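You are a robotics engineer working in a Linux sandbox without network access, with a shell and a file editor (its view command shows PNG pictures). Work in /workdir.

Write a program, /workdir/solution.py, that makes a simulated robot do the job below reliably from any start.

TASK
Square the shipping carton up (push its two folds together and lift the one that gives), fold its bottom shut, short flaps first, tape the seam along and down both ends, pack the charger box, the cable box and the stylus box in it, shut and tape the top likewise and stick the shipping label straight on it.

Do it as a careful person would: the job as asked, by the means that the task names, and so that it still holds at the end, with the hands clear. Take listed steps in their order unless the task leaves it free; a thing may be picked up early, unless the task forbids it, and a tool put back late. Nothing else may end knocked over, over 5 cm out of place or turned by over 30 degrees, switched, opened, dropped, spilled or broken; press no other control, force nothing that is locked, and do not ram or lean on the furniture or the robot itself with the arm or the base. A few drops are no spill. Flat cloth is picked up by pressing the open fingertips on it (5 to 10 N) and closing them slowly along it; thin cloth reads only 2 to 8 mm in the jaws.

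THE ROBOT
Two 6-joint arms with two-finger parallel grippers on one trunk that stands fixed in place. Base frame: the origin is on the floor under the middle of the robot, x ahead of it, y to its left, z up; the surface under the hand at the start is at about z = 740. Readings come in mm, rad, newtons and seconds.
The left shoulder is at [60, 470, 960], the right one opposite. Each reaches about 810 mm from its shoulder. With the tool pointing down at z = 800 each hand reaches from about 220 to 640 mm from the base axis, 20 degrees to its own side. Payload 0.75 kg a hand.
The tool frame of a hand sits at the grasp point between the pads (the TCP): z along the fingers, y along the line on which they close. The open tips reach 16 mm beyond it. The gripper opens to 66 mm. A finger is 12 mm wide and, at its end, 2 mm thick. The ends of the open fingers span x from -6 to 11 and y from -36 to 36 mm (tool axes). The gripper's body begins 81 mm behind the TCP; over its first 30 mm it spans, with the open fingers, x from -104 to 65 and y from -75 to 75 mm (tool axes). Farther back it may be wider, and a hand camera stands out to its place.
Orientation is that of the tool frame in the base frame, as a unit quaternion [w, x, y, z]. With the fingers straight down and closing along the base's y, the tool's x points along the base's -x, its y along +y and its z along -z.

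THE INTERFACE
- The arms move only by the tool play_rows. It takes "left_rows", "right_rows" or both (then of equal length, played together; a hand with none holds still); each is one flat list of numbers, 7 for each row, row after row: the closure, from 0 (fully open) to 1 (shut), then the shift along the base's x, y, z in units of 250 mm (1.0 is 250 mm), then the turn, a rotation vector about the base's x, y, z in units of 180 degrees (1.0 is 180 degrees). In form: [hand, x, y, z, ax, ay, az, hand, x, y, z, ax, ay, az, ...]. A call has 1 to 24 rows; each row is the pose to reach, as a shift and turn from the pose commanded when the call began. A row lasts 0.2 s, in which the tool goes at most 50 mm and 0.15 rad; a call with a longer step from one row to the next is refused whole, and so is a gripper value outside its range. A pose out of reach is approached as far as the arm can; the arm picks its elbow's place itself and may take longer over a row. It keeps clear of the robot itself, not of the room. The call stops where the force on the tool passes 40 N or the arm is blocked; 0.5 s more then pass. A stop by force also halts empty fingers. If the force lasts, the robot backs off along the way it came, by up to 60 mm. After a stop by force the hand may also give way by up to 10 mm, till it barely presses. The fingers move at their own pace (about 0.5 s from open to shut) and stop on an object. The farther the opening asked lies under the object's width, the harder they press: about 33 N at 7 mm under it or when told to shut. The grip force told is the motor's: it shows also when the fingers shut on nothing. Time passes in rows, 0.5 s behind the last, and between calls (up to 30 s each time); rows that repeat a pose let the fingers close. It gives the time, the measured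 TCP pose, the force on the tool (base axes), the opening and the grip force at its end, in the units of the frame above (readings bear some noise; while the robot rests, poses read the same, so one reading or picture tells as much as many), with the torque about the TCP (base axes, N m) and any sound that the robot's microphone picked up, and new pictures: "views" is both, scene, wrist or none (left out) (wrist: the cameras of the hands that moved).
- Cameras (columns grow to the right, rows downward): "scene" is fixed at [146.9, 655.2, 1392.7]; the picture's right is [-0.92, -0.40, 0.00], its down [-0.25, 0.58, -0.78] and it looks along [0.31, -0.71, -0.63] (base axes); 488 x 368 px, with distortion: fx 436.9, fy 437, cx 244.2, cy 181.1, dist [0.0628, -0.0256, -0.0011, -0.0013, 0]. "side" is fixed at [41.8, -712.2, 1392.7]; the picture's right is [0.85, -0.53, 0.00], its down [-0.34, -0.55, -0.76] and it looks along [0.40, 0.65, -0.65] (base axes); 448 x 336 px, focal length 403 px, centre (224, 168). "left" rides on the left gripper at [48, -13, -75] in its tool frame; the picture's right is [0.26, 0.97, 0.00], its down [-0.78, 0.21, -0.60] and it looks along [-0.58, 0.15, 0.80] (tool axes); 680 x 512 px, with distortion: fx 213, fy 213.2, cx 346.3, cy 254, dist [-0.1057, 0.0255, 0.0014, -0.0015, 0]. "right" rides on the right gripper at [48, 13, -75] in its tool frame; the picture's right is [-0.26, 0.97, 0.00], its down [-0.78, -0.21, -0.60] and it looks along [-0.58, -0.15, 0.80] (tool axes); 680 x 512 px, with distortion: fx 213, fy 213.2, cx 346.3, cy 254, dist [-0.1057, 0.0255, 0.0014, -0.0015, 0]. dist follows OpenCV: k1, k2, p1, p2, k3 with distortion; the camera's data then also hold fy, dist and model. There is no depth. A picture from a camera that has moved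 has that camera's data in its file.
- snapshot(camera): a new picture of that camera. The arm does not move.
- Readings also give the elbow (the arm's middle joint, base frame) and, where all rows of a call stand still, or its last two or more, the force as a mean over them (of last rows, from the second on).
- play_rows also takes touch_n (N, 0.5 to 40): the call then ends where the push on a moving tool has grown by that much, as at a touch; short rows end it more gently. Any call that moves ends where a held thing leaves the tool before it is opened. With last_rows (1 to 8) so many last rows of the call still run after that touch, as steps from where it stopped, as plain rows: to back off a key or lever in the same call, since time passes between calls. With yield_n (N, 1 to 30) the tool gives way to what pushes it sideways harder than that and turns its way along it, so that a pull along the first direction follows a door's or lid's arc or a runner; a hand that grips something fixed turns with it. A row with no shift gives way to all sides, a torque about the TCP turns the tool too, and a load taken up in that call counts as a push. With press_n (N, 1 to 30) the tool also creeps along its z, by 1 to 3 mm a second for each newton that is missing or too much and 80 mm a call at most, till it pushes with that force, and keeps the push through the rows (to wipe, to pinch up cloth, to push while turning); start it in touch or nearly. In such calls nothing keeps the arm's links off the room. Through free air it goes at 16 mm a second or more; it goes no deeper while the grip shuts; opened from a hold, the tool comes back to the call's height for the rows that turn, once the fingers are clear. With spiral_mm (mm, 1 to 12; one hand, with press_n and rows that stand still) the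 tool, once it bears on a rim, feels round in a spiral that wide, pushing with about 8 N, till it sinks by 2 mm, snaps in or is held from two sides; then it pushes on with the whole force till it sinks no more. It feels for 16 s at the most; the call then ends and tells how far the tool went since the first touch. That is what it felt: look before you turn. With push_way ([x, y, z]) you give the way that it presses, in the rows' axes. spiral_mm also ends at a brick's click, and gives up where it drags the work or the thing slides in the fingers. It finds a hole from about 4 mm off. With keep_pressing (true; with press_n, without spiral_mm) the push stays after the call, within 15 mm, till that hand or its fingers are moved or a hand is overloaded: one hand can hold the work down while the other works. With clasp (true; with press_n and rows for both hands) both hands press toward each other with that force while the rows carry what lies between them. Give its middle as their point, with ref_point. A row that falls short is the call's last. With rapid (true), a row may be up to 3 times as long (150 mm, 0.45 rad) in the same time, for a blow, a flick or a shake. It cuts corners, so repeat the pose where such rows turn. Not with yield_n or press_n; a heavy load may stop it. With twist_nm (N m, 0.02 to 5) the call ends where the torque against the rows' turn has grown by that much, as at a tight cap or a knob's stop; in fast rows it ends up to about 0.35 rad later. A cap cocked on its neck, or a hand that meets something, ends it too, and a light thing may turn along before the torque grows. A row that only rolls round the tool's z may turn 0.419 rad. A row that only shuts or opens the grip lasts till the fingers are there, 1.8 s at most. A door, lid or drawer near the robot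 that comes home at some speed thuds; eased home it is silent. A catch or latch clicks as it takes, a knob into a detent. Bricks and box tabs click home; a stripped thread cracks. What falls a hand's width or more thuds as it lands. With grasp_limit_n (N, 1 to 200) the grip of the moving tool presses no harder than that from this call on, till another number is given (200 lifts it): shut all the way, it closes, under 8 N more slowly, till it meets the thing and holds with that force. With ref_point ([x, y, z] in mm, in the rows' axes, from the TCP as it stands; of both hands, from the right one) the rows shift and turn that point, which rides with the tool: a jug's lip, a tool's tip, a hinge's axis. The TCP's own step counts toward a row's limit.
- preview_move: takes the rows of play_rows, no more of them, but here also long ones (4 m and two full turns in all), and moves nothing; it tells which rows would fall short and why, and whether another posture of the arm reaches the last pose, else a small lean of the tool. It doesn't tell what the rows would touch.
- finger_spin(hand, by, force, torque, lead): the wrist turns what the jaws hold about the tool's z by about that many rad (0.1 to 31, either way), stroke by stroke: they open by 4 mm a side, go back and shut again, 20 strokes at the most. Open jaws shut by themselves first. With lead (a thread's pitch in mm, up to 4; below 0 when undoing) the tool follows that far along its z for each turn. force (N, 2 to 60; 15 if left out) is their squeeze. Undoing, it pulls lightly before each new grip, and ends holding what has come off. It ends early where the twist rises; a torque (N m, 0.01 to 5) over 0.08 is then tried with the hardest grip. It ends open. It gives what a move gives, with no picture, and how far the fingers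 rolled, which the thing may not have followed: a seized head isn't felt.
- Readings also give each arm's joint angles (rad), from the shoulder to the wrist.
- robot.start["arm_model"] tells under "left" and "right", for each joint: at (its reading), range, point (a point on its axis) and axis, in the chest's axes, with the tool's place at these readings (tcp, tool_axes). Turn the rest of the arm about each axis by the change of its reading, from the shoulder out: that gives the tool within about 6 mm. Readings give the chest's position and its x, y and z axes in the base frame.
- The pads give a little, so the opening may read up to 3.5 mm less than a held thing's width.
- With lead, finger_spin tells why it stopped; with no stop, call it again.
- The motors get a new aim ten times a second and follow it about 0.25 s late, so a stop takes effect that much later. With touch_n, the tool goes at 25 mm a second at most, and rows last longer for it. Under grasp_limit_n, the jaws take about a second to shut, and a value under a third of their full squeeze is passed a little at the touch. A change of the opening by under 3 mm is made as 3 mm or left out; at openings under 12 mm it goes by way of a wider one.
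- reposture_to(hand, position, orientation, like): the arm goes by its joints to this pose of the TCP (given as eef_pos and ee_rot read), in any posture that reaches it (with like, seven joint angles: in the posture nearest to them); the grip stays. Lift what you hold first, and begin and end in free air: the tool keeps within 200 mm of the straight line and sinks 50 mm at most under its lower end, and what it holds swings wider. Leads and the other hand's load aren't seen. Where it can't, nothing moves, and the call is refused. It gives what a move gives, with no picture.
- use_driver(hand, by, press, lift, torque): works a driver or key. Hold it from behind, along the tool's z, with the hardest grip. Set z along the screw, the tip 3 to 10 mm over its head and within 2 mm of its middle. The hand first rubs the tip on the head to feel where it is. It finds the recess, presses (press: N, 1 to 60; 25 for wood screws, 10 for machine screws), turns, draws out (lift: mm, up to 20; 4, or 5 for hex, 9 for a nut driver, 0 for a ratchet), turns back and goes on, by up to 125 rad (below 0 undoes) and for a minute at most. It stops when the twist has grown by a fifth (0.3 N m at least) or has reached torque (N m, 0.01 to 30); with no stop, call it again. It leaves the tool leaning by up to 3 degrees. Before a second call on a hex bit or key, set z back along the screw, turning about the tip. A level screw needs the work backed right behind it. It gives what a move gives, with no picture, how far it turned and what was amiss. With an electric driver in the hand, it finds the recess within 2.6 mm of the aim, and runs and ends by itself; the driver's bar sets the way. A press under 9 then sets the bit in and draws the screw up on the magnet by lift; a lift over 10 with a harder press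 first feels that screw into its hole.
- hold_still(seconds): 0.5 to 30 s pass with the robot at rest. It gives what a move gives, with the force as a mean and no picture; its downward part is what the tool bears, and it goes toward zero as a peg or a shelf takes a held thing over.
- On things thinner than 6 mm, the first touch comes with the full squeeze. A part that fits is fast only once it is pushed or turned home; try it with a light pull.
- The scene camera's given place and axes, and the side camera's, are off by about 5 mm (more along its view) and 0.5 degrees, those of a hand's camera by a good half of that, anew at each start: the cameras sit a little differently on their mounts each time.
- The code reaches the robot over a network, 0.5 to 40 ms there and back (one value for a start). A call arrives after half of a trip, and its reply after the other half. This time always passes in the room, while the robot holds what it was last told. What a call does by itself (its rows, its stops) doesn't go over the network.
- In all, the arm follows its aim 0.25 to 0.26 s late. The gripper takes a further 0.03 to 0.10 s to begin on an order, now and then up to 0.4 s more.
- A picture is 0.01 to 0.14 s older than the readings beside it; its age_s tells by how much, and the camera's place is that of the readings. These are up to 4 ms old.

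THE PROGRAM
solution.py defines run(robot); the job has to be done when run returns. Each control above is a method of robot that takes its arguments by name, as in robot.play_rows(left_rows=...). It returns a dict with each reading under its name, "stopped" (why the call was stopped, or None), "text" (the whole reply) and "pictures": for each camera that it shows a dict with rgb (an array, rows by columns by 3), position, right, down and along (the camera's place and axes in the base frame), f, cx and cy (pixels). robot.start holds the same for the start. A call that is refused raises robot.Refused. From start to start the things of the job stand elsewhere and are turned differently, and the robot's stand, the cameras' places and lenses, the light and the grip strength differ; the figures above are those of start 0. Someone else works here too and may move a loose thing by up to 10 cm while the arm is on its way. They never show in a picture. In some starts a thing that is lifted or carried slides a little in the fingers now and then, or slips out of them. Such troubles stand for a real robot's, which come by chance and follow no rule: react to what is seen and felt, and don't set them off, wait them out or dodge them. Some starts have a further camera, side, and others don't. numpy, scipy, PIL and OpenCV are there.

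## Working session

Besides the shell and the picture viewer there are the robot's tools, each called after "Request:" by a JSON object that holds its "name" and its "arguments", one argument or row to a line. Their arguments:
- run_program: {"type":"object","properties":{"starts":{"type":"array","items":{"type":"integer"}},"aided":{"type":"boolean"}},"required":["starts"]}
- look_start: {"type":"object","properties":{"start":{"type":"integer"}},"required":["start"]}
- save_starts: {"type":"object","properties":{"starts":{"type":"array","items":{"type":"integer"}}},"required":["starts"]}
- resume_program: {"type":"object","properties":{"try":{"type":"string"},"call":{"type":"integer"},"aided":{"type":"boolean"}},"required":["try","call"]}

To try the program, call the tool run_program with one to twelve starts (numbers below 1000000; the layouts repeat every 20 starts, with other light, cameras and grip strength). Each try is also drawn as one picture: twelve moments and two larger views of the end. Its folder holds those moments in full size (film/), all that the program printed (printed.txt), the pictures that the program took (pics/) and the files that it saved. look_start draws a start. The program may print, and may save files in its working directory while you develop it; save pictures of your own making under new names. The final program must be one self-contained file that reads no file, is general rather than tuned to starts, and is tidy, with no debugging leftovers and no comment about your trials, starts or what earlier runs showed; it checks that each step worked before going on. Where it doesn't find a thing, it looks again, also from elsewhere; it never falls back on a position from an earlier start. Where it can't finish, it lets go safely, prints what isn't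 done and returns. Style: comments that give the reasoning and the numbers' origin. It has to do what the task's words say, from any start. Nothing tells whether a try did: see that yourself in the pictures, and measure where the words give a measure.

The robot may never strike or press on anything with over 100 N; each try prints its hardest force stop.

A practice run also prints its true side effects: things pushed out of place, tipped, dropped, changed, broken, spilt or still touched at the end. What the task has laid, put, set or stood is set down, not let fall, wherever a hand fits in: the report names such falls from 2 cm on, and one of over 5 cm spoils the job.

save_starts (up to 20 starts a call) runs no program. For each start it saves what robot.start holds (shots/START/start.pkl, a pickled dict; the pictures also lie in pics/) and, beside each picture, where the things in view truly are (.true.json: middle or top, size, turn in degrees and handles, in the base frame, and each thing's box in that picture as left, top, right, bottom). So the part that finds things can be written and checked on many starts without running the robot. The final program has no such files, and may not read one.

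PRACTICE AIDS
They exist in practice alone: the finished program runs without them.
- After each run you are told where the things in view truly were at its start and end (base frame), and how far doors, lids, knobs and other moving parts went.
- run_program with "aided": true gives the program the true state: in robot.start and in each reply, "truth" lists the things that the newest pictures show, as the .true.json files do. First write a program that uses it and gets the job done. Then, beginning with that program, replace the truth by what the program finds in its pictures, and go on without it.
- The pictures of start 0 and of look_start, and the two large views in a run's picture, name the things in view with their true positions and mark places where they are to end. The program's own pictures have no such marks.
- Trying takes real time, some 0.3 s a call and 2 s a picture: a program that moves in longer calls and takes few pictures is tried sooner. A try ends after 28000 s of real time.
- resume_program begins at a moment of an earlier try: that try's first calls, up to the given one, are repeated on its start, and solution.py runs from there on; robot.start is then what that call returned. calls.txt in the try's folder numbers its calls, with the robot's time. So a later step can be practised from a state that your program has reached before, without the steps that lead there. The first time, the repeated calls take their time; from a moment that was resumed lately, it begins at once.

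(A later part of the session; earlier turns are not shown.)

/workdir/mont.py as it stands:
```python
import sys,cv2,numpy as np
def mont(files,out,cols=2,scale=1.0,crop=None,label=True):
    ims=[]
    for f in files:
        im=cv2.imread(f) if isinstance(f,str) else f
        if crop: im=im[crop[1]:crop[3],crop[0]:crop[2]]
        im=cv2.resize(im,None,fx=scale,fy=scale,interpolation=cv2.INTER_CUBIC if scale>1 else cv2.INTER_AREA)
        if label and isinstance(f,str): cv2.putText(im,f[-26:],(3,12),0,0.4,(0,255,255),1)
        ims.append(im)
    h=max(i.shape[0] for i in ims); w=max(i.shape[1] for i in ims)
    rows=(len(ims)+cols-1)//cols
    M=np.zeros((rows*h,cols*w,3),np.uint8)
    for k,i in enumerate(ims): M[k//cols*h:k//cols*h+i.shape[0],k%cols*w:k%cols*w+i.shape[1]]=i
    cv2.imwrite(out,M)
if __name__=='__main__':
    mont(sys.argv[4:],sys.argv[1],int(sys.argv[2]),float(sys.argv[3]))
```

```bash
cd /workdir && ./go 3 runs/094_start23/state_151.pkl && cat src/70_form.py
```

```text
# --------------------------------------------------------- squaring the carton

def lying(flat, angle=90):
    """The carton where the flat one lay, its right wall raised by this angle: its front wall stays on the table."""
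    a = np.radians(angle)
    return Carton(flat @ shift(0, WIDE / 2 * (1 - np.cos(a)), BOARD + WIDE / 2 * np.sin(a)) @ turn(EY, -90), angle - 90)


def pin_runs(flat):
    """The left hand's shut tips come down beside the left fold, slide into its notch, and later draw back from it."""
    return [[flat @ tipped(p, heading, dip, roll) for p in ((0, 195, 80), (0, 191, 0.5), (0, 185, 0.5), (0, 205, 5))]
            for heading in (-90, -75, -60, -110) for dip in (42, 46) for roll in (90, -90)]


def scoop(flat, side, angle, inward=0.0, up=0.0):
    """The right hand's lower fingertip in the right fold's notch, the right wall raised by this angle."""
    a, radius = np.radians(angle), np.interp(angle, (70, 90), (150, 146))
    tip = (0, -36 - radius * np.cos(a) + inward, 3.7 + radius * np.sin(a) + up)
    return flat @ tipped(tip, 90, np.interp(angle, (0, 90, 135), (62, 39.5, 66.5)), 90 * side, (4, -33 * side, 16))


def scoop_runs(flat, start=2):
    return [[scoop(flat, side, start, -14, 70)] + [scoop(flat, side, angle) for angle in np.linspace(start, 134, 6)]
            for side in (1, -1)]


def flap_hold(carton, dip, aside, s, side=FAR):
    """The right hand's pinch on a long flap."""
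    return (carton.flap(side) @ shift(0, 0, 58) @ turn(EZ, 90 * side) @ turn(EY, dip) @ turn(EX, aside)
            @ aim((0, 0, 0), -EZ, s * EX) @ pose(-vec(*CONTACT)))


def lift_runs(frame, site, skew=0.0, height=STANDING):
    """The right hand pinches the lying carton's upper flap and stands the carton up, its middle at this height."""
    steps = np.linspace(0, 1, 10)
    way = [blend(frame @ turn(EY, 90), site, s) @ turn(EY, 90 * s - 90) for s in steps]
    # Its lower edge has to slide, and would jam if it were pressed on the table; so it passes up to 8 mm above.
    for step, a in zip(way, steps * np.pi / 2):
        step[2, 3] = TABLE + height * np.sin(a) + (WIDE / 2 + 1) * np.cos(a) + 8 * np.sin(2 * a)
    # The flap has play in the fingers, so the hand leads by 16 degrees to get the carton over its dead centre.
    runs = [[flap_hold(Carton(f, skew), lead, aside, side) for f, lead in zip(way + way[-1:], [16] * 10 + [0])]
            for aside in (-10, 0, 10, 30) for side in (1, -1)]
    return [[run[0] @ shift(0, 0, -45)] + run + [moved(run[-1], 35 * EZ)] for run in runs]


def zones(flat, site):
    """The parts of the table that the squaring and the later work need."""
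    return [block(flat, (290, 400, 100)), block(flat, (190, 640, 100)), block(site, (270, 480, 100))]


def drag(job, goal):
    """Slide the flat carton to this place with the right hand's fingertips pressed on its middle."""
    rig, flat, right = job.rig, job.flat, job.rig.arms["right"]
    holds = [flat @ aim((0, -10, 12.5), turn(EX, lean)[:3, :3] @ -EZ, s * EX) @ shift(0, 0, -16) for lean in (0, 20) for s in (1, -1)]
    way = goal[:3, 3] - flat[:3, 3]
    rig.grip({"right": 66})
    hold = holds[rig.approach("right", [[moved(h, 60 * EZ), h, moved(h, way)] for h in holds], ("carton", "table"))]
    # A reading of 16 N is some 10 N of true push.
    for depth in range(-4, 13, 2):
        rig.move({"right": moved(hold, -depth * EZ)}, 60)
        if right.force[2] > 16:
            break
    rig.move({"right": moved(right.goal, way)}, 60)
    rig.move({"right": moved(right.goal, (right.goal - right.tool)[:3, 3] * (1, 1, 0))})
    rig.move({"right": moved(right.tool, 70 * EZ)})
    job.lay_flat(moved(flat, way))


def swivel(job, goal):
    """Turn the flat carton to the goal's heading by a push on an edge, near a corner; False if there is no room for it.
    It turns about a point some 75 mm beyond its middle."""
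    rig, flat = job.rig, job.flat
    angle = yaw_of(inv(flat) @ goal)
    mirror, pushes = vec(np.sign(angle), 1, 1), []
    for point, way, centre in (((-131, -150, 4), EX, 75 * EY), ((129, 150, 4), -EX, -75 * EY),
                               ((100, -186, 4), EY, -110 * EX), ((-100, 186, 4), -EY, 110 * EX)):
        point, way = point * mirror, way * mirror
        turned = [flat @ turn(EZ, a, centre * mirror) for a in np.linspace(0, angle, 4)]
        tips = [at(flat, point - 10 * way)] + [at(frame, point) for frame in turned] + [at(turned[-1], point - 6 * way)]
        if lying_room(job, turned[-1]) > min(lying_room(job, flat) - 3, 0):
            pushes += [(gap(turned[-1], goal)[0], turned[-1], [tipped(tip, heading, dip, roll) for tip in
                                                               [tips[0] + 50 * EZ] + tips + [tips[-1] + 50 * EZ]])
                       for heading, dip in ((0, 88), (30, 70), (70, 70)) for roll in (0, 180)]
    rig.grip({"right": 0})
    for _, end, run in sorted(pushes, key=lambda push: push[0]):
        if rig.rate("right", run, ("carton", "table"))[2] > 5:
            rig.approach("right", [run], ("carton", "table"))
            rig.move({"right": run[1:]}, 60)
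            job.lay_flat(end)
            return True
    return False


def open_up(job, start, press):
    """Push the folds together and lift the right one, from the angle at which the right wall stands. The creases
    spring back by about 45 degrees, so the wall is taken on to 134 degrees, which is as far as it goes."""
    rig, flat, (left, right) = job.rig, job.flat, job.rig.arms.values()

    def pin(inward, up=-6):
        return flat @ shift(0, -inward, up) @ inv(flat) @ touching

    def tip():
        return at(inv(flat) @ right.tool, (4, -33 * side, 16))

    def apart():
        return np.linalg.norm((at(inv(flat) @ left.tool, (4, 0, 16)) - tip())[1:])

    def squeeze(angle, inward, up=0, until=0):
        """Lead the right hand inward till the folds are that near or it reads 22 N, some 17 of them true.
        The push bends its wrist, which lowers the tip by a fifth of the overlap."""
        for inward in range(inward, 46, 5):
            rig.move({"right": scoop(flat, side, angle, inward, up + inward / 5)}, 40, blocked=True)
            if apart() < until or -right.force @ flat[:3, 1] > 22:
                break
        return inward

    def gives(up):
        """The fold's edge is 7 mm high, and only a push near its hinge starts the walls apart. The tip comes to it from
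        below, since a touch from above tips the carton. Gives the overlap that has taken the wall to 23 degrees, or None."""
        rig.move({"right": [scoop(flat, side, 2, -16, z) for z in (12, -4, up)]}, 50)
        rig.settle("right"); print('   ready', tip()); st()
        rig.move({"left": pin(1), "right": scoop(flat, side, 2, -2, up)}, 40)
        rig.move({"left": pin(4), "right": scoop(flat, side, 2, 6, up)}, 40, blocked=True)
        inward = squeeze(2, 12, up)
        before = apart(); print('   pushed', tip(), 'up %.1f apart %.1f inward %d' % (up, before, inward)); st()
        if before > 360:
            rig.move({"right": [scoop(flat, side, angle, inward - less, 2) for angle, less in ((5, 0), (10, 1), (16, 4), (23, 7))]}, 40)
            # At 23 degrees the folds are 7 mm nearer; a carton that only rose as a plank keeps its length.
            inward = squeeze(23, inward - 7, until=before - 4.5); print('   lifted', tip(), 'apart %.1f inward %d' % (apart(), inward)); st('23')
            if 4 < before - apart() < 10:
                return inward
        rig.move({"left": [pin(1), pin(-6)], "right": [scoop(flat, side, 8, 4), scoop(flat, side, 6, -16)]}, 40)
        return None

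    job.carton, job.doubts = lying(flat, start), [lying(flat, angle) for angle in (2, 15, 30, 45, 60, 80)]
    rig.grip({"left": 0, "right": 66}, grasp_limit_n=FIRM)
    runs = pin_runs(flat)
    _, beside, touching, away = runs[rig.approach("left", runs, ("carton", "flaps", "table"), -3)]
    rig.move({"left": [beside, pin(-6)]})
    side = (1, -1)[rig.approach("right", scoop_runs(flat, start), ("carton", "flaps", "table", "arm"), -3)]
    if start > 12:
        rig.move({"left": pin(3), "right": scoop(flat, side, start, -10)})
        rig.settle("right")
        overlap = 12
        rig.move({"right": scoop(flat, side, start, overlap)}, 40)
    elif not (overlap := next(filter(None, map(gives, (0, 2, -2, 4, -4, 1, 6))), None)):
        raise Failed("the fold does not give")
    rig.move({"left": [pin(3)] * 7, "right": [scoop(flat, side, *step) for step in
                                              np.linspace((max(start + 5, 30), overlap), (82, 8), 7)]}, 50); st('82')
    # The left hand gets in the wall's way now. The right one bears down enough for the table's friction to take over.
    rig.move({"left": [pin(-2), away, away],
              "right": [scoop(flat, side, angle, 6, -press) for angle in (92, 100, 102)]}, 40); st('free')
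    job.set_carton(lying(flat, 102))
    park(rig, "left")
    rig.move({"right": [scoop(flat, side, angle, 5, up) for angle, up in ((110, -press), (120, 0), (128, 0), (134, 0))]},
             50, rest=20); st("134")
    rig.move({"right": [scoop(flat, side, angle, 5) for angle in range(130, 79, -10)] + [scoop(flat, side, 75, -50, 30)]}, 70)
    job.set_carton(lying(flat, 82))


def stand_up(job):
    rig = job.rig
    for _ in range(3):
        if job.carton.stands:
            return
        height = TOP if job.carton.turned else STANDING
        park(rig, "left")
        runs = lift_runs(job.carton.frame, job.site, job.carton.skew, height)
        rig.grip({"right": 24})
        run = runs[rig.approach("right", runs, ("carton", "flaps"))]
        rig.move({"right": run[1]})
        rig.settle("right")
        rig.grip({"right": 0})
        job.expect(job.carton.moved_to(moved(job.site, height * EZ)))
        rig.move({"right": run[2:-1]})
        rig.grip({"right": 24})
        rig.move({"right": run[-1]})
        sight_carton(job)
    raise Failed("the carton does not stand")


def true_up(job):
    """The right hand draws the carton to the site by its far flap, and the left one pushes the near wall till the
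    corners are right: friction in the creases keeps the walls wherever they are put, some 12 degrees about square."""
    rig, carton = job.rig, job.carton
    far = Carton(moved(job.site, (carton.frame[2, 3] - TABLE) * EZ)).wall(FAR)

    def placed(skew):
        return carton.moved_to(far @ inv(Carton(np.eye(4), skew).wall(FAR)), skew)

    # A carton whose far flap is out of reach is first fetched by its near one.
    for side in (FAR, NEAR):
        runs = [[hold @ shift(0, 0, -50), hold, flap_hold(placed(carton.skew), 0, aside, s, side)]
                for aside in (10, 30, 45) for s in (1, -1) for hold in [flap_hold(carton, 0, aside, s, side)]]
        if rig.best("right", runs, ("carton", "flaps"))[2] > 0:
            break
    rig.grip({"left": 0, "right": 40})
    _, hold, there = runs[rig.approach("right", runs, ("carton", "flaps"))]
    rig.move({"right": hold})
    rig.grip({"right": 0})
    rig.move({"right": there}, 60)
    rig.settle("right")
    job.set_carton(placed(carton.skew))
    if carton.skew < -2 and side == FAR:
        runs = [[tipped(at(placed(skew).wall(LEFT), (BOARD / 2 + 2, 52, 20)), yaw_of(job.site) - 80, dip, roll, (2, 0, 14))
                 for skew in (carton.skew - 14, 1)] for dip in (25, 35, 45) for roll in (0, 90, -90, 180)]
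        clear, square_ = runs[rig.approach("left", runs, ("carton", "flaps"))]
        rig.move({"left": [square_, square_, clear]}, 50)
    rig.grip({"right": 16})
    rig.move({"right": there @ shift(0, 0, -50)})
    job.set_carton(placed(0))


# ------------------------------------------------------------------ the flaps

def push_short_flaps(job):
    """The open tube shears away between slippery fingertips. So each hand pushes with the end of a pad, which grips,
    while its other finger passes over the flap; and both push at once, since a crease is stronger than the table's friction."""
    rig, carton, runs = job.rig, job.carton, {}
    rig.grip({"left": 32, "right": 32})
    job.set_carton(carton, (LEFT, RIGHT))
    for hand, side, dips in (("left", LEFT, (40, 45)), ("right", RIGHT, (60, 70))):
        first = min(carton.flaps[UPPER_FLAPS, side], 0) - 13
        tips = [at(carton.flap(side, angle=a), (BOARD / 2, 0, 58)) for a in np.linspace(first, 98, 14)]
        options = [[tipped(tip, yaw_of(carton.wall(side)) + 180, dip, 90 * s, (2, -16 * s, 16)) for tip in [tips[0] + 45 * EZ] + tips]
                   for dip in dips for s in (1, -1)]
        runs[hand] = options[rig.approach(hand, options, ("carton", "flaps", "worked flaps"), -8)]
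    rig.move({hand: run[1:] for hand, run in runs.items()}, 60)
    rig.insist(*HANDS); cs(carton,'pushed',job.carton.turned)
    rig.robot.hold_still(seconds=2)
    rig.move({hand: run[:5:-1] + [moved(run[5], 70 * EZ)] for hand, run in runs.items()})
    carton.flaps[UPPER_FLAPS, [LEFT, RIGHT]] = 52
    job.set_carton(carton)


def pushers(carton, side, angle):
    """Runs in which the fingertips follow a long flap to this angle, on the face that they push. They come down clear of
    its edge, and for a push inward they may brace the carton first."""
    now, inward = carton.flaps[UPPER_FLAPS, side], angle > 0
    headings, dips = {NEAR: ((-55, -45), (35, 45)) if inward else ((-95, -88), (45, 52)),
                      FAR: ((100, 115, 135), (45, 55, 65)) if inward else ((0,), (70, 80, 88))}[side]
    rolls = (0, 90, -90, 180) if side == NEAR or inward else (0, 180)
    # They push toward the left end, where the left hand reaches and its body clears the short flap.
    face = vec(BOARD / 2 + 2, 45, 55) if inward else vec(-BOARD / 2 - 2, 68, 60)
    face[1] *= 1 if side == FAR else -1
    tips = [at(carton.flap(side, angle=a), face) for a in np.linspace(min(now, 0) - 15 if inward else now + 14, angle, 14)]
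    clear = tips[0] + carton.wall(side)[:3, 0] * inward * max(10, 10 - 0.8 * now)
    # The higher the brace, the less the carton tips. The near flap is still up then, and bears it close to its crease.
    lean, height = (min(now, 0), 16) if side == NEAR and now < 8 else (0, -11)
    brace = at(carton.flap(side, angle=lean), (BOARD / 2 + 5, face[1], height)) if inward else clear
    return [[tipped(tip, yaw_of(carton.frame) + carton.skew + heading, dip, roll, (2, 0, 14))
             for tip in [clear + 45 * EZ, clear, brace] + tips] for heading, dip, roll in itertools.product(headings, dips, rolls)]


def ready_pushers(job, angle):
    rig, runs = job.rig, {}
    rig.grip({"left": 0, "right": 46 * (angle < 0)})
    job.set_carton(job.carton, (NEAR, FAR))
    for hand, side in zip(HANDS, (NEAR, FAR)):
        options = pushers(job.carton, side, angle)
        runs[hand] = options[rig.approach(hand, options, ("carton", "worked flaps") + ("flaps", "arm") * (angle > 0), -8)]
    return runs


def open_long_flaps(job, angle):
    """Bend both long flaps outward at once. Card keeps 58 % of what a fold has beyond 11 degrees."""
    rig, runs = job.rig, ready_pushers(job, angle)
    rig.move({hand: run[1:] for hand, run in runs.items()}, 70); cs(job.carton,'pushed',job.carton.turned)
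    rig.robot.hold_still(seconds=2)
    rig.move({hand: run[::-1] for hand, run in runs.items()})
    job.carton.flaps[UPPER_FLAPS, [NEAR, FAR]] = 0.58 * (angle + 11)
    job.set_carton(job.carton)


def shut_long_flaps(job):
    """Fold the long flaps flat one by one, while the other hand braces the carton. False if one jams on a short flap."""
    rig, carton, runs = job.rig, job.carton, ready_pushers(job, 90)
    for hand, other, side in (("right", "left", FAR), ("left", "right", NEAR)):
        rig.move({hand: runs[hand][1:4:2], other: runs[other][1:3]}, 70)
        rig.move({hand: runs[hand][4:11]}, 70); cs(carton,'half',job.carton.turned)
        # Half way the soft wrists lag by some 25 mm. Unless that is made up, the tip slides to the flap's root.
        ways = {hand: runs[hand][10:], other: runs[other][2:3] * 7}
        leads = {h: np.clip((way[0] - rig.arms[h].tool)[:3, 3], -20, 20) for h, way in ways.items()}
        rig.move({h: moved(way[0], leads[h]) for h, way in ways.items()}, 40)
        lags = [(way[0] - rig.arms[h].tool)[:3, 3] @ carton.frame[:3, 0] for h, way in ways.items()]
        jams = abs(lags[0] - lags[1]) > 18; print('   lags', np.array(lags), leads); cs(carton,'led',job.carton.turned)
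        if not jams:
            rig.move({h: [moved(p, s * leads[h]) for p, s in zip(way, np.linspace(1, 0, 7))] for h, way in ways.items()}, 60)
            rig.insist(hand); cs(carton,'pushed',job.carton.turned)
            rig.robot.hold_still(seconds=4)
            carton.flaps[UPPER_FLAPS, side] = 50
        back = runs[hand][9 if jams else -1:2:-1]
        rig.move({hand: back, other: runs[other][2:3] * len(back)})
        if jams:
            break
    rig.move({hand: run[1::-1] for hand, run in runs.items()})
    job.set_carton(carton)
    return not jams


def crease(job, side, opening):
    """Pinch a short flap against its wall from above. Card keeps some 60 % of a fold, and a short flap that
    stands up jams the long ones, so it has to go to about 150 degrees once."""
    rig, carton = job.rig, job.carton
    park(rig, "left")
    start = carton.flaps[UPPER_FLAPS, side] - 15
    # The inner fingertip follows the flap's arc, so that it need not slide; the outer one clears the wall.
    tips = [at(inv(carton.wall(side)) @ carton.flap(side, angle=a), (BOARD / 2, 0, 50))
            for a in np.linspace(min(start, 60), 140, 8)]
    runs = [[carton.wall(side) @ pose(p) @ turn(EY, -lean) @ aim((0, 0, 0), -EZ, s * EX) @ shift(-2, s * 32, -15)
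             for p in [tips[0] + 50 * EZ] + tips] for lean in (0, 10) for s in (1, -1)]
    rig.grip({"right": 62})
    run = runs[rig.approach("right", runs, ("carton", "flaps"))]
    rig.move({"right": run[1:]}, 80); cs(carton,'down',job.carton.turned)
    rig.grip({"right": opening}); cs(carton,'pinched',job.carton.turned)
    rig.robot.hold_still(seconds=12)
    rig.grip({"right": 62})
    rig.move({"right": run[:3:-1] + [moved(run[4], 70 * EZ)]}, 80)
    carton.flaps[UPPER_FLAPS, side] = 90
    job.set_carton(carton)


def astray(job):
    """Is the carton skew, or too far from the site for the hands?"""
    off = inv(job.site) @ job.carton.frame
    return job.carton.skew < -3.5 or np.hypot(*off[:2, 3]) > 20 or abs(yaw_of(off)) > 6


def fold_shut(job):
    """Short flaps first, then the long ones, which stay half shut. Over the boxes the short ones have less room to swing."""
    opening, in_way = dict.fromkeys((LEFT, RIGHT), 25 if job.carton.turned else 21), set()
    for _ in range(16):
        flaps = job.carton.flaps[UPPER_FLAPS]
        side = min((LEFT, RIGHT), key=lambda k: flaps[k] - 30 * (k in in_way))
        if min(flaps[NEAR], flaps[FAR]) > 40 and flaps[side] > 70:
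            return
        if astray(job):
            true_up(job)
        elif flaps[side] >= 85 and not in_way:
            if not shut_long_flaps(job):
                in_way = {LEFT, RIGHT}
        elif max(flaps[NEAR], flaps[FAR]) > 5:
            open_long_flaps(job, -35)
        elif flaps[side] < 35:
            push_short_flaps(job)
        else:
            crease(job, side, opening[side])
            opening[side] = max(opening[side] - 6, 13)
            in_way.discard(side)
        sight_carton(job)
    raise Failed("the flaps are not folded in")


def splay(job):
    """Bend the long flaps outward, since the hand's body is as wide as the carton."""
    for angle in (-54, -58, -62, -66, -70, -70):
        if job.carton.flaps[UPPER_FLAPS, [NEAR, FAR]].max() < -17:
            return
        if astray(job):
            true_up(job)
        else:
            open_long_flaps(job, angle)
        sight_carton(job)
    raise Failed("the long flaps do not stay open")


# ------------------------------------------------------------ turning it over

def pin_down(job, point, headings=(-25, -45, -65)):
    """The left hand's shut tips press on this point of the carton's frame, so that the table's friction holds it.
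    The wrist is the softer the flatter the hand lies; these overlaps make about 15 N."""
    rig, point = job.rig, at(job.carton.frame, point)
    runs = [[tipped(point + z * EZ, heading, dip, roll) for z in (50, -overlap)]
            for heading in headings for dip, overlap in ((35, 30), (45, 24), (55, 17)) for roll in (0, 90)]
    rig.grip({"left": 0})
    rig.move({"left": runs[rig.approach("left", runs, ("carton", "flaps"), -5)][1]}, 60)


def lift_off(job, hand):
    job.rig.move({hand: moved(job.rig.arms[hand].goal, 90 * EZ)})


def let_go(job):
    lift_off(job, "left")
    park(job.rig, "left")


def tipping_runs(carton, end):
    """The right hand pinches the near lower flap by its right end and lays the carton on its far wall."""
    way = [blend(carton.frame, end, s) for s in np.linspace(0, 1, 10)]
    for step, a in zip(way, np.linspace(0, np.pi / 2, 10)):
        step[2, 3] = TABLE + STANDING * np.cos(a) + (WIDE / 2 + BOARD) * np.sin(a)
    runs = [[step @ tipped((-(WIDE + BOARD) / 2, 17 - LONG / 2, 32 - STANDING), 90, dip, 0, CONTACT) for step in way]
            for dip in (30, 35, 40)]
    return [[run[0] @ shift(0, 0, -45)] + run + [run[-1] @ shift(0, 0, -45)] for run in runs]


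def lay_down(job):
    """Only the fingers' pads hold card; their tips slide on it. So the carton is turned by a flap, in two quarter
    turns. The inner finger has to push the short flap aside, and the left hand holds the carton while it goes in and out."""
    rig = job.rig
    pin_down(job, (-58, 75, TOP))
    # The press may have shifted it; but the hand hides much, so the earlier sighting may have to do.
    with contextlib.suppress(Failed):
        sight_carton(job, ["right"])
    # Turned a little to the right, the lying carton offers its flap where the wrist clears the shoulder.
    end = moved(job.site, vec(55, 0, WIDE / 2 + BOARD)) @ turn(EZ, -15) @ turn(EY, 90)
    runs = tipping_runs(job.carton, end)
    rig.grip({"right": 24})
    run = runs[rig.approach("right", runs, ("carton", "flaps"))]
    rig.move({"right": run[1]}, 40)
    rig.insist("right"); cs(job.carton,'in')
    rig.grip({"right": 0}); cs(job.carton,'pinched')
    let_go(job)
    carton = Carton(end @ turn(EY, 180), -job.carton.skew)
    carton.flaps[LOWER_FLAPS] = 90
    job.expect(carton)
    rig.move({"right": run[2:-1]}, 70); st('tip')
    pin_down(job, (WIDE / 2 + BOARD, 85, 0)); st('pinned')
    rig.grip({"right": 14}); st('open')
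    rig.move({"right": run[-1]}, 60); st('out')
    let_go(job)


def turn_over(job):
    for _ in range(3):
        if job.carton.turned:
            return stand_up(job)
        lay_down(job)
        sight_carton(job)
    raise Failed("the carton does not tip over")
```

Request:
{"name": "resume_program", "arguments": {
  "try": "094_start23",
  "call": 151
}}

```text
start 23: the program ran to its end; ended at 333 s after 19 calls; force stops 0; side effects: none; picture: runs/096_start23/film.png
truly, at the start (base frame, mm): shipping carton middle [452.0, -180.0, 742.0], turned -109.0 degrees; charger box middle [494.0, -3.0, 758.0], turned -95.0 degrees; shipping carton inside top [410.0, -166.0, 818.0], turned -109.0 degrees; cable box middle [555.0, 233.0, 752.0], turned 54.0 degrees; stylus box middle [392.0, 131.0, 751.0], turned -102.0 degrees; shipping label middle [624.0, 64.0, 815.0], turned -88.0 degrees; shipping carton left bottom flap middle [383.0, -120.0, 748.0], turned to 0.0 degrees (shut 90.0, open 0.0); shipping carton back bottom flap middle [320.0, -294.0, 751.0], turned to 0.0 degrees (shut 90.0, open 0.0); shipping carton front bottom flap middle [368.0, -152.0, 742.0], turned to 0.0 degrees (shut 90.0, open 0.0); shipping carton back wall middle [404.0, -323.0, 751.0], turned to 178.0 degrees (shut 90.0, open 0.0); shipping carton left wall middle [463.0, -147.0, 748.0], turned to 2.0 degrees (shut 90.0, open 0.0); shipping carton right bottom flap middle [313.0, -329.0, 744.0], turned to -0.0 degrees (shut 90.0, open 0.0); shipping carton right wall middle [393.0, -356.0, 744.0], turned to 2.0 degrees (shut 90.0, open 0.0); label feeder middle [650.0, 65.0, 777.0], turned -88.0 degrees; shipping carton back top flap middle [489.0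, -351.0, 751.0], turned to 0.0 degrees (shut 90.0, open 0.0); shipping carton front top flap middle [536.0, -209.0, 742.0], turned to 0.0 degrees (shut 90.0, open 0.0)
truly, at the end (base frame, mm): shipping carton middle [316.0, -210.0, 866.0], turned -79.0 degrees; charger box middle [402.0, 182.0, 758.0], turned -180.0 degrees; shipping carton inside top [391.0, -195.0, 911.0], turned -79.0 degrees; cable box middle [555.0, 233.0, 752.0], turned 54.0 degrees; stylus box middle [408.0, 262.0, 751.0], turned 2.0 degrees; shipping label middle [624.0, 64.0, 815.0], turned -88.0 degrees; shipping carton right bottom flap middle [414.0, -320.0, 951.0], turned to -0.0 degrees (shut 90.0, open 0.0); shipping carton left bottom flap middle [371.0, -101.0, 951.0], turned to 0.9 degrees (shut 90.0, open 0.0); shipping carton right wall middle [414.0, -320.0, 866.0], turned to 78.6 degrees (shut 90.0, open 0.0); shipping carton left wall middle [371.0, -100.0, 866.0], turned to 78.6 degrees (shut 90.0, open 0.0); shipping carton back bottom flap middle [469.0, -210.0, 955.0], turned to 1.3 degrees (shut 90.0, open 0.0); shipping carton front bottom flap middle [316.0, -210.0, 955.0], turned to 0.1 degrees (shut 90.0, open 0.0); shipping carton back wall middle [470.0, -210.0, 866.0], turned to 101.4 degrees (shut 90.0, open 0.0); shipping carton right top flap middle [414.0, -320.0, 782.0], turned to -0.0 degrees (shut 90.0, open 0.0); shipping carton left top flap middle [371.0, -100.0, 782.0], turned to 0.0 degrees (shut 90.0, open 0.0); red tape gun middle [554.0, -613.0, 769.0], turned 27.0 degrees
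truly, parts that move: shipping carton left bottom flap turns from 90 (shut) to 0 (open) degrees: 0 at the start, 0 to 0.9 on the way, 0.9 at the end; shipping carton back bottom flap turns from 90 (shut) to 0 (open) degrees: 0 at the start, -1.8 to 2 on the way, 1.3 at the end; shipping carton front bottom flap turns from 90 (shut) to 0 (open) degrees: 0 at the start, 0 to 0.1 on the way, 0.1 at the end; shipping carton back wall turns from 90 (shut) to 0 (open) degrees: 178 at the start, 98 to 178 on the way, 101.4 at the end; shipping carton left wall turns from 90 (shut) to 0 (open) degrees: 2 at the start, 2 to 82 on the way, 78.6 at the end; shipping carton right bottom flap turns from 90 (shut) to 0 (open) degrees: -0 at the start, -0 to -0 on the way, -0 at the end; shipping carton right wall turns from 90 (shut) to 0 (open) degrees: 2 at the start, 2 to 82 on the way, 78.6 at the end; shipping carton back top flap turns from 90 (shut) to 0 (open) degrees: 0 at the start, 0 to 1.4 on the way, 1.3 at the end
```

```bash
cd /workdir && cat src/58_sight.py src/55_see_carton.py
```

```text
# ------------------------------------------------------------------- looking

def survey_views(rig, attempt=0):
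    """Views of the whole table; each further attempt takes them from other places."""
    views = []
    for hand, spots in (("right", ((330, -270, 80), (620, -250, 55), (420, -590, 80))),
                        ("left", ((300, 40, 88), (520, 40, 65), (380, 300, 85)))):
        park(rig, HANDS[hand == "left"])
        for x, y, dip in spots:
            target = vec(x + (0, 40, -40)[attempt], y + (0, 90, -90)[attempt], TABLE)
            gaze(rig, hand, target, (0, 20 * SIDE[hand]), (dip,), 340 if dip > 60 else 420, (0, 180))
            views.append(look(rig, hand))
    park(rig, "left")
    return views + [look(rig, name) for name in rig.fixed]


def seek(job, name, spot, views=None):
    """Look over the table, again and again, till spot finds its thing in the views."""
    if not (views and spot(views)) and not any(spot(survey_views(job.rig, attempt)) for attempt in range(3)):
        raise Failed("the %s is not found" % name)


def table_top(job):
    return job.front, job.front + 600, -900, job.left_edge - 15


def survey(job):
    rig = job.rig
    # Till the things are found, the arms keep above the low ones and away from the leaflet at the back.
    rig.things["unknown"] = [block(shift(400, 0, TABLE), (1000, 2000, 180)), block(shift(780, -200, TABLE), (500, 1200, 540))]
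    flat, views = calibrate(rig)
    job.lay_flat(flat)
    views += survey_views(rig)
    shade(job, views)
    find_table(job, views)
    seek(job, "leaflet", lambda v: spot_leaflet(job, v), views)
    seek(job, "label", lambda v: spot_label(job, v, table_top(job)), views)
    seek_gun(job, views)
    job.gun_place = job.gun
    for box in job.boxes.values():
        seek(job, box.name, lambda v: spot_box(job, v, table_top(job), box, [box.size]), views)
    del rig.things["unknown"]


def sight_box(job, hand, box):
    """Is the box still under this hand? If so, its place is known more exactly."""
    return spot_box(job, [look(job.rig, hand)], around(box.frame, 110), box, [box.size])


def find_box(job, box):
    """A box that has fallen may lie on any face, and also in the carton."""
    if job.carton and job.carton.turned and shows_inside(job, box):
        return job.put_inside(box)
    length, width, height = BOXES[box.name]
    sizes = [(length, width, height), (length, height, width)] + [(width, height, length)] * (length < 100)
    seek(job, box.name, lambda views: spot_box(job, views, table_top(job), box, sizes))


def sight_flat(job):
    rig = job.rig
    park(rig, "left")
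    for reach, dip in ((130, 80), (250, 70), (250, 88)):
        gaze(rig, "right", job.flat[:3, 3], (0, 20), (dip,), 330, (0, 180))
        views = look_round(rig)
        shade(job, views, "carton")
        region = around(job.flat, reach)
        flat = find_flat(views[1], region[:2], region[2:], yaw_of(job.flat) + vec(-45, 46))
        flat, share = fit_lying(views, CARD, flat, lambda eye: flat_outline()[:10], (10, 6, 3))
        print('   flat share %.2f' % share)
        if share > 0.5:
            return job.lay_flat(flat)
    raise Failed("the flat carton is not found")


def carton_views(job, hands, distance=350):
    """Views from all cameras; these hands first turn theirs to the carton."""
    middle = at(job.carton.frame, (0, 0, 25))
    for hand in hands:
        gaze(job.rig, hand, middle, np.array((65, 80)) * SIDE[hand], (45,), distance)
    views = look_round(job.rig)
    shade(job, views, "carton", "flaps", "worked flaps")
    return views


def sight_carton(job, hands=HANDS):
    """A true fit explains 60 to 85 % of the visible edges, one that is a centimetre off about half."""
    for distance, least in ((350, 0.58), (400, 0.45)):
        views = carton_views(job, hands, distance)
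        carton, share = measure_carton(views, job.carton, False)
        if share < 0.68:
            carton, share = surest([(carton, share)] + [measure_carton(views, guess, True) for guess in [job.carton] + job.doubts])
        print('   carton share %.2f' % share)
        if share > least:
            job.doubts = []
            job.set_carton(carton)
            return views
    raise Failed("the carton is not found")


def shows_inside(job, box):
    """Does the box's colour show in the carton, on a third of its narrow side at least?"""
    gaze(job.rig, "right", job.carton.frame[:3, 3], (0, 30), (80, 88), 230, (0, 180, 90, -90))
    view = look(job.rig, "right")
    x, y = np.meshgrid(np.arange(-70, 71, CELL), np.arange(-105, 106, CELL))
    points = at(job.carton.frame, np.dstack([x, y, np.full(x.shape, 30 - RIM[LEFT])]))
    pixels = view.project(points)
    area = CELL ** 2 * (view.sees(pixels) & (view.like(BOX_COLOURS[box.name], pixels) > 0.5)).sum()
    print('   inside', box.name, area)
    return area > BOXES[box.name][0] * BOXES[box.name][2] / 3


def seek_gun(job, views=None):
    seek(job, "tape gun", lambda v: spot_gun(job, v, table_top(job)), views)


def sight_gun(job):
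    """Does the gun still lie where it was thought to? One on its back may not show from so near."""
    before = job.gun
    if spot_gun(job, [look(job.rig, "right")], around(job.gun, 200)) or before[2, 2] < 0:
        return gap(before, job.gun)[0] < 25
    seek_gun(job)
    return False


def sight_hold(job):
    view, tool = look(job.rig, "right"), job.rig.arms["right"].tool
    view.free[:] = 1
    gun, share = fit_hold(view, tool @ job.hold)
    print('   hold share %.2f' % share)
    if share < 0.4:
        raise Failed("the tape gun is not in the hand")
    set_hold(job, inv(tool) @ gun)


def sight_label(job, move=True):
    if move:
        gaze(job.rig, "left", job.label[:3, 3], (-20, -50), (65,), 170, (0, 180, 90, -90))
    if not spot_label(job, [look(job.rig, "left")], around(job.label, 170)):
        seek(job, "label", lambda views: spot_label(job, views, table_top(job)))


def sight_held_label(job):
    """How the label sits in the left hand, which holds it over the carton."""
    pinch = over_carton(job, *LAYING[0][:2])
    gaze(job.rig, "right", at(pinch, (40, 0, -30)), (90,), (60, 70), 170, (0, 180))
    slide, share = fit_held_label(look(job.rig, "right"), pinch)
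    if share < 0.4:
        raise Failed("the label is not in the hand")
    return slide


def sight_stuck_label(job):
    """The label in the carton's frame; None if it is not on the carton."""
    label, share = find_label(sight_carton(job), 2 * TOP, around(job.carton.frame, 150))
    print('   stuck label share %.2f' % share)
    return inv(job.carton.frame) @ label if share > 0.4 else None


# ------------------------------------------------------ seeing the carton
# Card differs little from the wood, so the carton is found by its edges alone.

def exposed(view, points, blocks):
    """Which points on the carton's edges its own panels do not hide."""
    sight = points - view.camera[:3, 3]
    return first_hit(view.camera[:3, 3], sight, blocks) > np.linalg.norm(sight, axis=1) - 6


def search_place(views, carton, reach, turns, step):
    """The carton shifted and turned to where its edges find most support."""
    spots = np.dstack(np.meshgrid(*[np.arange(-reach, reach + 1, step)] * 2, 0)[:3]).reshape(-1, 1, 3)
    best = (-np.inf, None)
    for yaw in turns:
        turned = carton.changed(yaw=yaw)
        points, tangents = edge_points(turned.edges(), 4)
        scores = 0
        for view in views:
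            shown = exposed(view, points, turned.blocks())
            scores = scores + view.support(spots + points[shown], tangents[shown]).sum(1)
        best = max(best, (scores.max(), turned.changed(*spots[scores.argmax(), 0, :2])), key=lambda b: b[0])
    return best[1]


def search_flaps(views, carton):
    """Set each upper flap to the angle with most support; one that no camera sees stays as it is thought to be."""
    for side in (FAR, NEAR, LEFT, RIGHT):
        if side % 2 and carton.flaps[UPPER_FLAPS, [FAR, NEAR]].min() > 35:
            break
        angles = np.arange(-80, 111 if side % 2 else 91, 2.5)
        points, tangents = edge_points([edge for a in angles for edge in carton.flap_edges(side, angle=a)], 6)
        # The other flaps' angles are in doubt too, so only the long ones count as hiding the short ones.
        blocks = carton.blocks()[:4] + (carton.blocks()[4:8:2] if side % 2 else [])
        scores = sum(view.support(points, tangents) * exposed(view, points, blocks) for view in views)
        scores = scores.reshape(len(angles), -1).sum(1) - np.minimum(np.abs(angles - carton.flaps[UPPER_FLAPS, side]) / 10, 3)
        carton.flaps[UPPER_FLAPS, side] = angles[scores.argmax()]


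def fit_carton(views, carton, reaches):
    @functools.cache
    def model(d):
        changed = carton.changed(*d)
        return edge_points(changed.edges(), 7), changed.blocks()

    def outline(d, view):
        (points, tangents), blocks = model(tuple(d))
        return points, tangents, exposed(view, points, blocks)

    d, share = fit_edges(views, [view.tones for view in views], outline, np.zeros(8), (8, 8, 5, 6, 8, 8, 8, 8), reaches, False)
    return carton.changed(*d), share


def measure_carton(views, guess, wide):
    """The carton as the views show it, from a guess at it; and the share of its edges that were found."""
    reach, turns = (120, range(-44, 45, 4)) if wide else (36, range(-12, 13, 3))
    carton = search_place(views, guess, reach, turns, 6)
    for reaches in ((6, 4), (4, 3)):
        if not carton.taped:
            search_flaps(views, carton)
        carton, share = fit_carton(views, carton, reaches)
    return carton, share


def tape_gaps(job, views):
    """Where the views show no tape: mm along the seam from its middle, going on down the end walls.
    Tape is less blue than the card on both sides of it, by 0.3 in glare and 0.9 in shade."""
    along = np.arange(-165, 166, 10)
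    points = at(job.carton.frame, [[(x, np.clip(y, -END - 2, END + 2), TOP + 1 - max(abs(y) - END, 0)) for y in along]
                                   for x in (-44, -6, 6, 44)])
    contrast, count = 0, 0.01
    for view in views:
        pixels = view.project(points)
        seen = (view.sees(pixels, points) & exposed(view, points.reshape(-1, 3), job.carton.blocks()).reshape(4, -1)).all(0)
        contrast, count = contrast + seen * (vec(1, -1, -1, 1) / 2 @ view.sample(view.tones, pixels)[..., 1]), count + seen
    return along[ndimage.binary_opening(contrast / count < 0.2, (1, 1))]
```

```bash
cd /workdir && cat src/50_see.py; cat ld.py
```

```text
# ---------------------------------------------------------- finding the things

CELL = 3.0                                  # mm to a pixel of the plan views
# Mixtures of the tones that show the things' edges.
WHITER, BLUER, REDDER, CARD = (0.7, 0.5, 0), (0, 1, 0), (0, 0, -1.5), (1, 0.5, 1.67)
WHOLE_TABLE = (100, 960, -900, 620)


def plan_view(views, colour, height, region):
    """How much each place at this height has the colour, from -1 to 1, by all views; 0 where none sees it."""
    x, y = np.meshgrid(np.arange(*region[:2], CELL), np.arange(*region[2:], CELL))
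    points = np.dstack([x, y, np.full(x.shape, TABLE + height)])
    total, weights = 0, 1e-5
    for view in views:
        pixels, sight = view.project(points), view.camera[:3, 3] - points
        # Near and steep views count most.
        weight = view.sees(pixels, points) * np.maximum(sight[..., 2], 0) / (sight ** 2).sum(2)
        total, weights = total + weight * (2 * view.like(colour, pixels) - 1), weights + weight
    return np.float32(total / weights)


def oblong(length, width, x0=0, y0=0):
    """A shape tells how far each point lies outside it."""
    return lambda x, y: np.maximum(np.abs(x - x0) - length / 2, np.abs(y - y0) - width / 2)


def match(views, colour, height, region, shape, size, yaws, ground=None):
    """The poses at which a shape of this colour, with a rim of another colour or of the ground's, fits best."""
    plan = plan_view(views, colour, height, region)
    rest = plan_view(views, ground, height, region) if ground else -plan
    x, y = np.meshgrid(*[CELL * np.arange(-(size // CELL), size // CELL + 1)] * 2)
    scores = []
    for yaw in np.radians(yaws):
        out = shape(np.cos(yaw) * x + np.sin(yaw) * y, np.cos(yaw) * y - np.sin(yaw) * x)
        scores.append(sum(cv2.filter2D(image, -1, np.float32(part / part.sum() / 2), borderType=cv2.BORDER_CONSTANT)
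                          for image, part in ((plan, out < 0), (rest, (out > 0) & (out < 15)))))
    best, which = np.max(scores, 0), np.argmax(scores, 0)
    peaks = np.argwhere((best == ndimage.maximum_filter(best, 25)) & (best > max(best.max() - 0.25, 0.1)))
    return [flat_pose(region[0] + CELL * i, region[2] + CELL * j, yaws[which[j, i]], TABLE + height)
            for j, i in sorted(peaks, key=lambda p: -best[tuple(p)])[:3]]


def surest(fits):
    """Of (thing, share) pairs the one with the greatest share."""
    return max(fits, key=lambda fit: fit[1], default=(None, 0))


def fit_edges(views, images, outline, start, spread, reaches, signed=True, noise=0.7):
    """Fit a model's numbers to the edges in the views. outline(numbers, view) gives points and tangents, and spread
    how far off each number may be. Gives the numbers, and the share of the visible edges that they explain."""
    numbers = start = np.asarray(start, float)
    steps = np.diag(np.asarray(spread, float))
    for reach in reaches:
        slopes_, misfits, scales, count = [np.zeros((0, len(start)))], [np.zeros(0)], [np.zeros(0)], 0
        for view, image in zip(views, images):
            points, tangents, shown = outline(numbers, view)
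            if not shown.any():
                continue
            points, tangents = points[shown], tangents[shown]
            # Reach and misfit are in mm at the thing, since the cameras' own errors are.
            size = np.median(np.linalg.norm(points - view.camera[:3, 3], axis=1)) / view.focal[0]
            pixels, normals, good, seen = view.edges(image, points, tangents, max(reach / size, 2), signed=signed)
            here, weight = view.project(points), size / (noise + 0.5 * size)
            there = np.array([view.project(outline(numbers + 0.01 * step, view)[0][shown]) for step in steps])
            slopes_.append(weight * ((there - here) * normals).sum(2).T[good] / 0.01)
            misfits.append(weight * ((pixels - here) * normals).sum(1)[good])
            scales.append(np.full(good.sum(), max(0.4 * reach * weight / size, 1)))
            count += seen.sum()
        slope, misfit, prior = np.vstack(slopes_), np.concatenate(misfits), (start - numbers) / spread
        d = np.zeros(len(start))
        for _ in range(8):
            weighted = slope.T / (1 + ((misfit - slope @ d) / np.concatenate(scales)) ** 2)
            d = np.linalg.solve(weighted @ slope + 4 * np.eye(len(d)), weighted @ misfit + 4 * prior)
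        numbers = numbers + d * spread
    return numbers, (np.abs(misfit - slope @ d) < 1.5).sum() / (count + 5)


def fit_lying(views, tone, frame, edges, reaches=(8, 5, 3)):
    """Fit the place and turn of a thing on the table. edges(eye) gives its outline as seen from there, in its frame."""
    outlines = {view: edge_points(edges(at(inv(frame), view.camera[:3, 3])), 8) for view in views}

    def placed(d):
        return frame @ flat_pose(*d, 0)

    def outline(d, view):
        points, tangents = outlines[view]
        return at(placed(d), points), tangents @ placed(d)[:3, :3].T, np.ones(len(points), bool)

    d, share = fit_edges(views, [view.tones @ np.float32(tone) for view in views], outline, (0, 0, 0), (8, 8, 6), reaches)
    return placed(d), share


def loop(corners):
    return list(zip(corners, np.roll(corners, -1, 0)))


def silhouette(size, eye):
    """The edges round a box at the origin as seen from the eye, the box to their left."""
    edges = set()
    for k, s in itertools.product(range(3), (-1, 1)):
        if s * eye[k] > size[k] / 2:
            face = [tuple(np.roll((s, u, s * v), k)) for u, v in ((1, 1), (-1, 1), (-1, -1), (1, -1))]
            edges |= set(zip(face, face[1:] + face[:1]))
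    return [np.multiply(edge, size) / 2 for edge in sorted(edges) if edge[::-1] not in edges]


def around(frame, reach):
    return frame[0, 3] - reach, frame[0, 3] + reach, frame[1, 3] - reach, frame[1, 3] + reach


def shade(job, views, *ignore):
    for view in views:
        view.shade(job.rig.blocks(("table", "unknown") + ignore))


def find_table(job, views):
    """The table's front and left edges: up to them the wood outweighs all else."""
    x0, _, y0, _ = WHOLE_TABLE
    wood = plan_view(views, "brown", 0, WHOLE_TABLE) - 0.1

    def cells(start, a, b):
        return slice(int((a - start) / CELL), int((b - start) / CELL))

    job.front = 450 - CELL * np.argmax(np.cumsum(wood[cells(y0, -600, 200), cells(x0, x0, 450)].mean(0)[::-1]))
    job.left_edge = CELL * np.argmax(np.cumsum(wood[cells(y0, 0, 620), cells(x0, job.front, job.front + 450)].mean(1)))


def spot_leaflet(job, views):
    """Its white face rises from the wood along a 420 mm line, and leans back by 20 degrees."""
    face = [(0, -210, 0), (96, -210, 265), (96, 210, 265), (0, 210, 0)]
    feet = match(views, "white", 0, (job.front + 250, 960, -700, 300),
                 lambda x, y: oblong(24, 420, 12)(x, y) + 99 * (x > 24), 240, range(-40, 41, 2))
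    for foot in feet[:1]:
        job.put_leaflet(fit_lying(views, WHITER, foot, lambda eye: loop(face), (15, 8, 4))[0] @ shift(96, 0, 0) @ turn(EZ, 90))
    return bool(feet)


def label_edges(eye):
    return loop([(u * LABEL[0] / 2, v * LABEL[1] / 2, 0) for u, v in ((1, 1), (-1, 1), (-1, -1), (1, -1))])


def find_label(views, height, region):
    return surest(fit_lying(views, WHITER, frame, label_edges)
                  for frame in match(views, "white", height, region, oblong(*LABEL), 90, range(-90, 90, 4)))


def spot_label(job, views, region):
    """A white oblong on the feeder, which is 75 mm high, dark, and lies under all of it but one end."""
    shade(job, views, "label", "feeder")
    label, share = find_label(views, 75, region)
    print('   label share %.2f' % share)
    if share < 0.35:
        return False
    dark = plan_view(views, "black", 75, around(label, 120))
    ends = [at(label, [(s * 70, y, 0) for y in range(-45, 46, 10)])[:, :2] - label[:2, 3] for s in (1, -1)]
    ahead, back = (dark[tuple(((end + 120) / CELL).astype(int).T[::-1])].mean() for end in ends)
    reversed_ = back > ahead if job.label is None else label[:3, 0] @ job.label[:3, 0] < 0
    job.put_label(label @ turn(EZ, 180 * reversed_))
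    return True


def spot_gun(job, views, region):
    """The lying gun, by its red handle and hub. The orange roll tells which way it points and which side is up:
    after a fall its plate may be on top, and then covers the hub and half of the roll."""
    middle = vec(-90.5, -17.5, 0)

    def circle(radius, angles, z):
        return [(38 + radius * np.cos(a), 10 + radius * np.sin(a), z) for a in np.radians(angles)]

    def fit(bar, yaw, up):
        frame = moved(bar, (4 * up - 18) * EZ) @ turn(EZ, yaw) @ turn(EX, 90 - 90 * up) @ pose(-middle)
        hub = loop(circle(37, range(0, 360, 20), 26)) * (up > 0)
        frame, share = surest(fit_lying(views, REDDER, frame @ shift(along, 0, 0), lambda eye: hub + [
            edge + middle for edge in silhouette((125, 21, 28), eye - middle)]) for along in (0, -12, 12))
        ring = at(frame, circle(46, range(0, 360, 15) if up > 0 else range(30, 151, 10), 26 * up))
        orange = [view.like("orange", pixels)[view.sees(pixels, ring)] for view in views for pixels in [view.project(ring)]]
        return frame, share * min(np.concatenate(orange).sum() / (sum(map(len, orange)) + 2) / 0.5, 1)

    shade(job, views, "gun")
    gun, share = surest(fit(bar, yaw, up) for bar in match(views, "red", 43, region, oblong(125, 23), 80, range(0, 180, 4))
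                        for yaw in (0, 180) for up in (1, -1))
    print('   gun share %.2f' % share)
    if share > 0.35:
        job.put_gun(gun)
    return share > 0.35


BOX_COLOURS = {"stylus box": "black", "cable box": "blue", "charger box": "white"}


def spot_box(job, views, region, box, sizes):
    """The box on the table in this region, lying in one of the ways that the sizes tell."""
    def fits(size):
        for frame in match(views, BOX_COLOURS[box.name], size[2], region, oblong(*size[:2]), size[0] / 2 + 24,
                           range(0, 180, 4), "brown"):
            frame, share = fit_lying(views, BLUER, moved(frame, -size[2] / 2 * EZ), lambda eye: silhouette(size, eye))
            yield (frame, size), share

    shade(job, views, box.name)
    found, share = surest(fit for size in sizes for fit in fits(size))
    print('   %s share %.2f' % (box.name, share))
    if share < 0.25:
        return False
    frame, box.size = found
    job.put(box, frame if box.frame is None or frame[:3, 0] @ box.frame[:3, 0] > 0 else frame @ turn(EZ, 180))
    return True
import glob,pickle,json,os
for f in sorted(glob.glob("/workdir/src/*.py")): exec(compile(open(f).read(),f,"exec"))
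from mont import mont
np.set_printoptions(precision=2,suppress=True,linewidth=200)
def last(k=1): return sorted(glob.glob('runs/*'))[-k]
def rpose(r,h):
    w,x,y,z=r[h+'_ee_rot']; return pose(r[h+'_eef_pos'],Rotation.from_quat([x,y,z,w]).as_matrix())
def q6(r,h): return np.array(r[h+'_joint angles'])[[0,1,3,4,5,6]]
def things(s):
    T={}
    for f in glob.glob(f'shots/{s}/pics/*.true.json'):
        for t in json.load(open(f))['things']: T[t['name']]=t
    return T
def load(D): return pickle.load(open(D+'/log.pkl','rb'))
def plane(v,T,u0,u1,v0,v1,s=2,grid=20,gain=1.0):
    "picture of the plane z=0 of frame T; columns = T's x, rows = T's y"
    X,Y=np.meshgrid(np.arange(u0,u1,1/s),np.arange(v0,v1,1/s)); P=at(T,np.dstack([X,Y,0*X]))
    im=np.clip(v.sample(v.rgb,v.project(P))*gain,0,255).astype(np.uint8)[:,:,::-1].copy()
    if grid:
        for x in range(-1000,1000,grid):
            if u0<x<u1: im[::3,int((x-u0)*s)]=(0,255,255); cv2.putText(im,str(x),(int((x-u0)*s)+1,10),0,.33,(0,0,255),1)
            if v0<x<v1: im[int((x-v0)*s),::3]=(0,255,255); cv2.putText(im,str(x),(0,int((x-v0)*s)-1),0,.33,(0,0,255),1)
    return im
def views(f):
    out=[]
    for d in pickle.load(open(f,'rb')):
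        v=View.__new__(View); vars(v).update(d); out.append(v)
    return out
def bgr(v): return np.clip(v.rgb,0,255).astype(np.uint8)[:,:,::-1].copy()
exec(open('/workdir/exp/h.py').read().replace('precision=1','precision=1'))
class _R: pass
def replay(D,n):
    "Rig-like state at reply n of run D"
    L=load(D); R=_R(); R.truth={}; R.n=n
    for d in L[:n]:
        for t in d.get('truth') or []: R.truth[t['name']]=dict(t,n=d['n'])
        if 'left_eef_pos' in d: R.start=dict(d,pictures={})
    g=Rig(R); RIG[:]=[g]
    for h in HANDS: g.arms[h].error=L[n-1]['err'][h]
    return g
exec(open('/workdir/exp/go.py').read())
def offline(f):
    S=pickle.load(open(f,'rb')); R=_R(); R.truth=S['truth']; R.n=0; R.start=pickle.load(open('/workdir/shots/0/start.pkl','rb'))
    g=Rig(R); RIG[:]=[g]; g.things=S['things']
    for h in HANDS: vars(g.arms[h]).update(S['arms'][h])
    return restore(g,S)
def records(D,kind=None):
    out=[]
    with open(D+'/data.pkl','rb') as f:
        while True:
            try: r=pickle.load(f)
            except EOFError: return out
            if kind is None or r['kind']==kind: out.append(r)
def rviews(r):
    out=[]
    for d in r['views']:
        v=View.__new__(View); vars(v).update(d); v.rgb=cv2.imdecode(d['png'],1); v.free=cv2.imdecode(d['fpng'],0); v.prepare(); out.append(v)
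    return out
def rjob(r):
    R=_R(); R.truth=r['truth']; R.n=r['n']; R.start=pickle.load(open('/workdir/shots/0/start.pkl','rb'))
    g=Rig(R); RIG[:]=[g]; g.things=dict(r['things']); g.fixed=r['fixed']
    for h in HANDS: vars(g.arms[h]).update(r['arms'][h])
    return restore(g,r)
def survey_dir(s): return sorted(glob.glob('/workdir/runs/07[789]_start%d'%s))[-1]
def drift(D):
    "calibrated frame <- true frame"
    r=next(iter(records(D,'survey'))); t=r['truth']['shipping carton']; F=flat_pose(*t['centre'][:2],t['yaw'])@turn(EZ,90)@shift(0,-74,0)
    return r['job']['flat']@inv(F)
def overlay(v,segs,img=None,size=300,colour=(0,255,0),pad=12,n=12):
    "crop round the segments, with dots on them"
    P=edge_points(segs,n)[0]; px=v.project(P); ok=px[:,0]>-500
    if ok.sum()<3: return np.zeros((size,size,3),np.uint8)
    px=px[ok]; H,W=v.rgb.shape[:2]; lo=np.maximum(px.min(0),0); hi=np.minimum(px.max(0),(W,H)); c=(lo+hi)/2; r=max((hi-lo).max()/2+pad,10); k=size/2/r
    im=cv2.warpAffine(bgr(v) if img is None else img,np.array([[k,0,size/2-k*c[0]],[0,k,size/2-k*c[1]]]),(size,size),flags=cv2.INTER_LINEAR)
    for p in (px-c)*k+size/2: cv2.circle(im,(int(round(p[0])),int(round(p[1]))),1,colour,-1)
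    return im
def tile(ims,cols,f='v/a.png'):
    ims=list(ims)+[np.zeros_like(ims[0])]*(-len(ims)%cols); cv2.imwrite(f,np.vstack([np.hstack(ims[i:i+cols]) for i in range(0,len(ims),cols)]))
```

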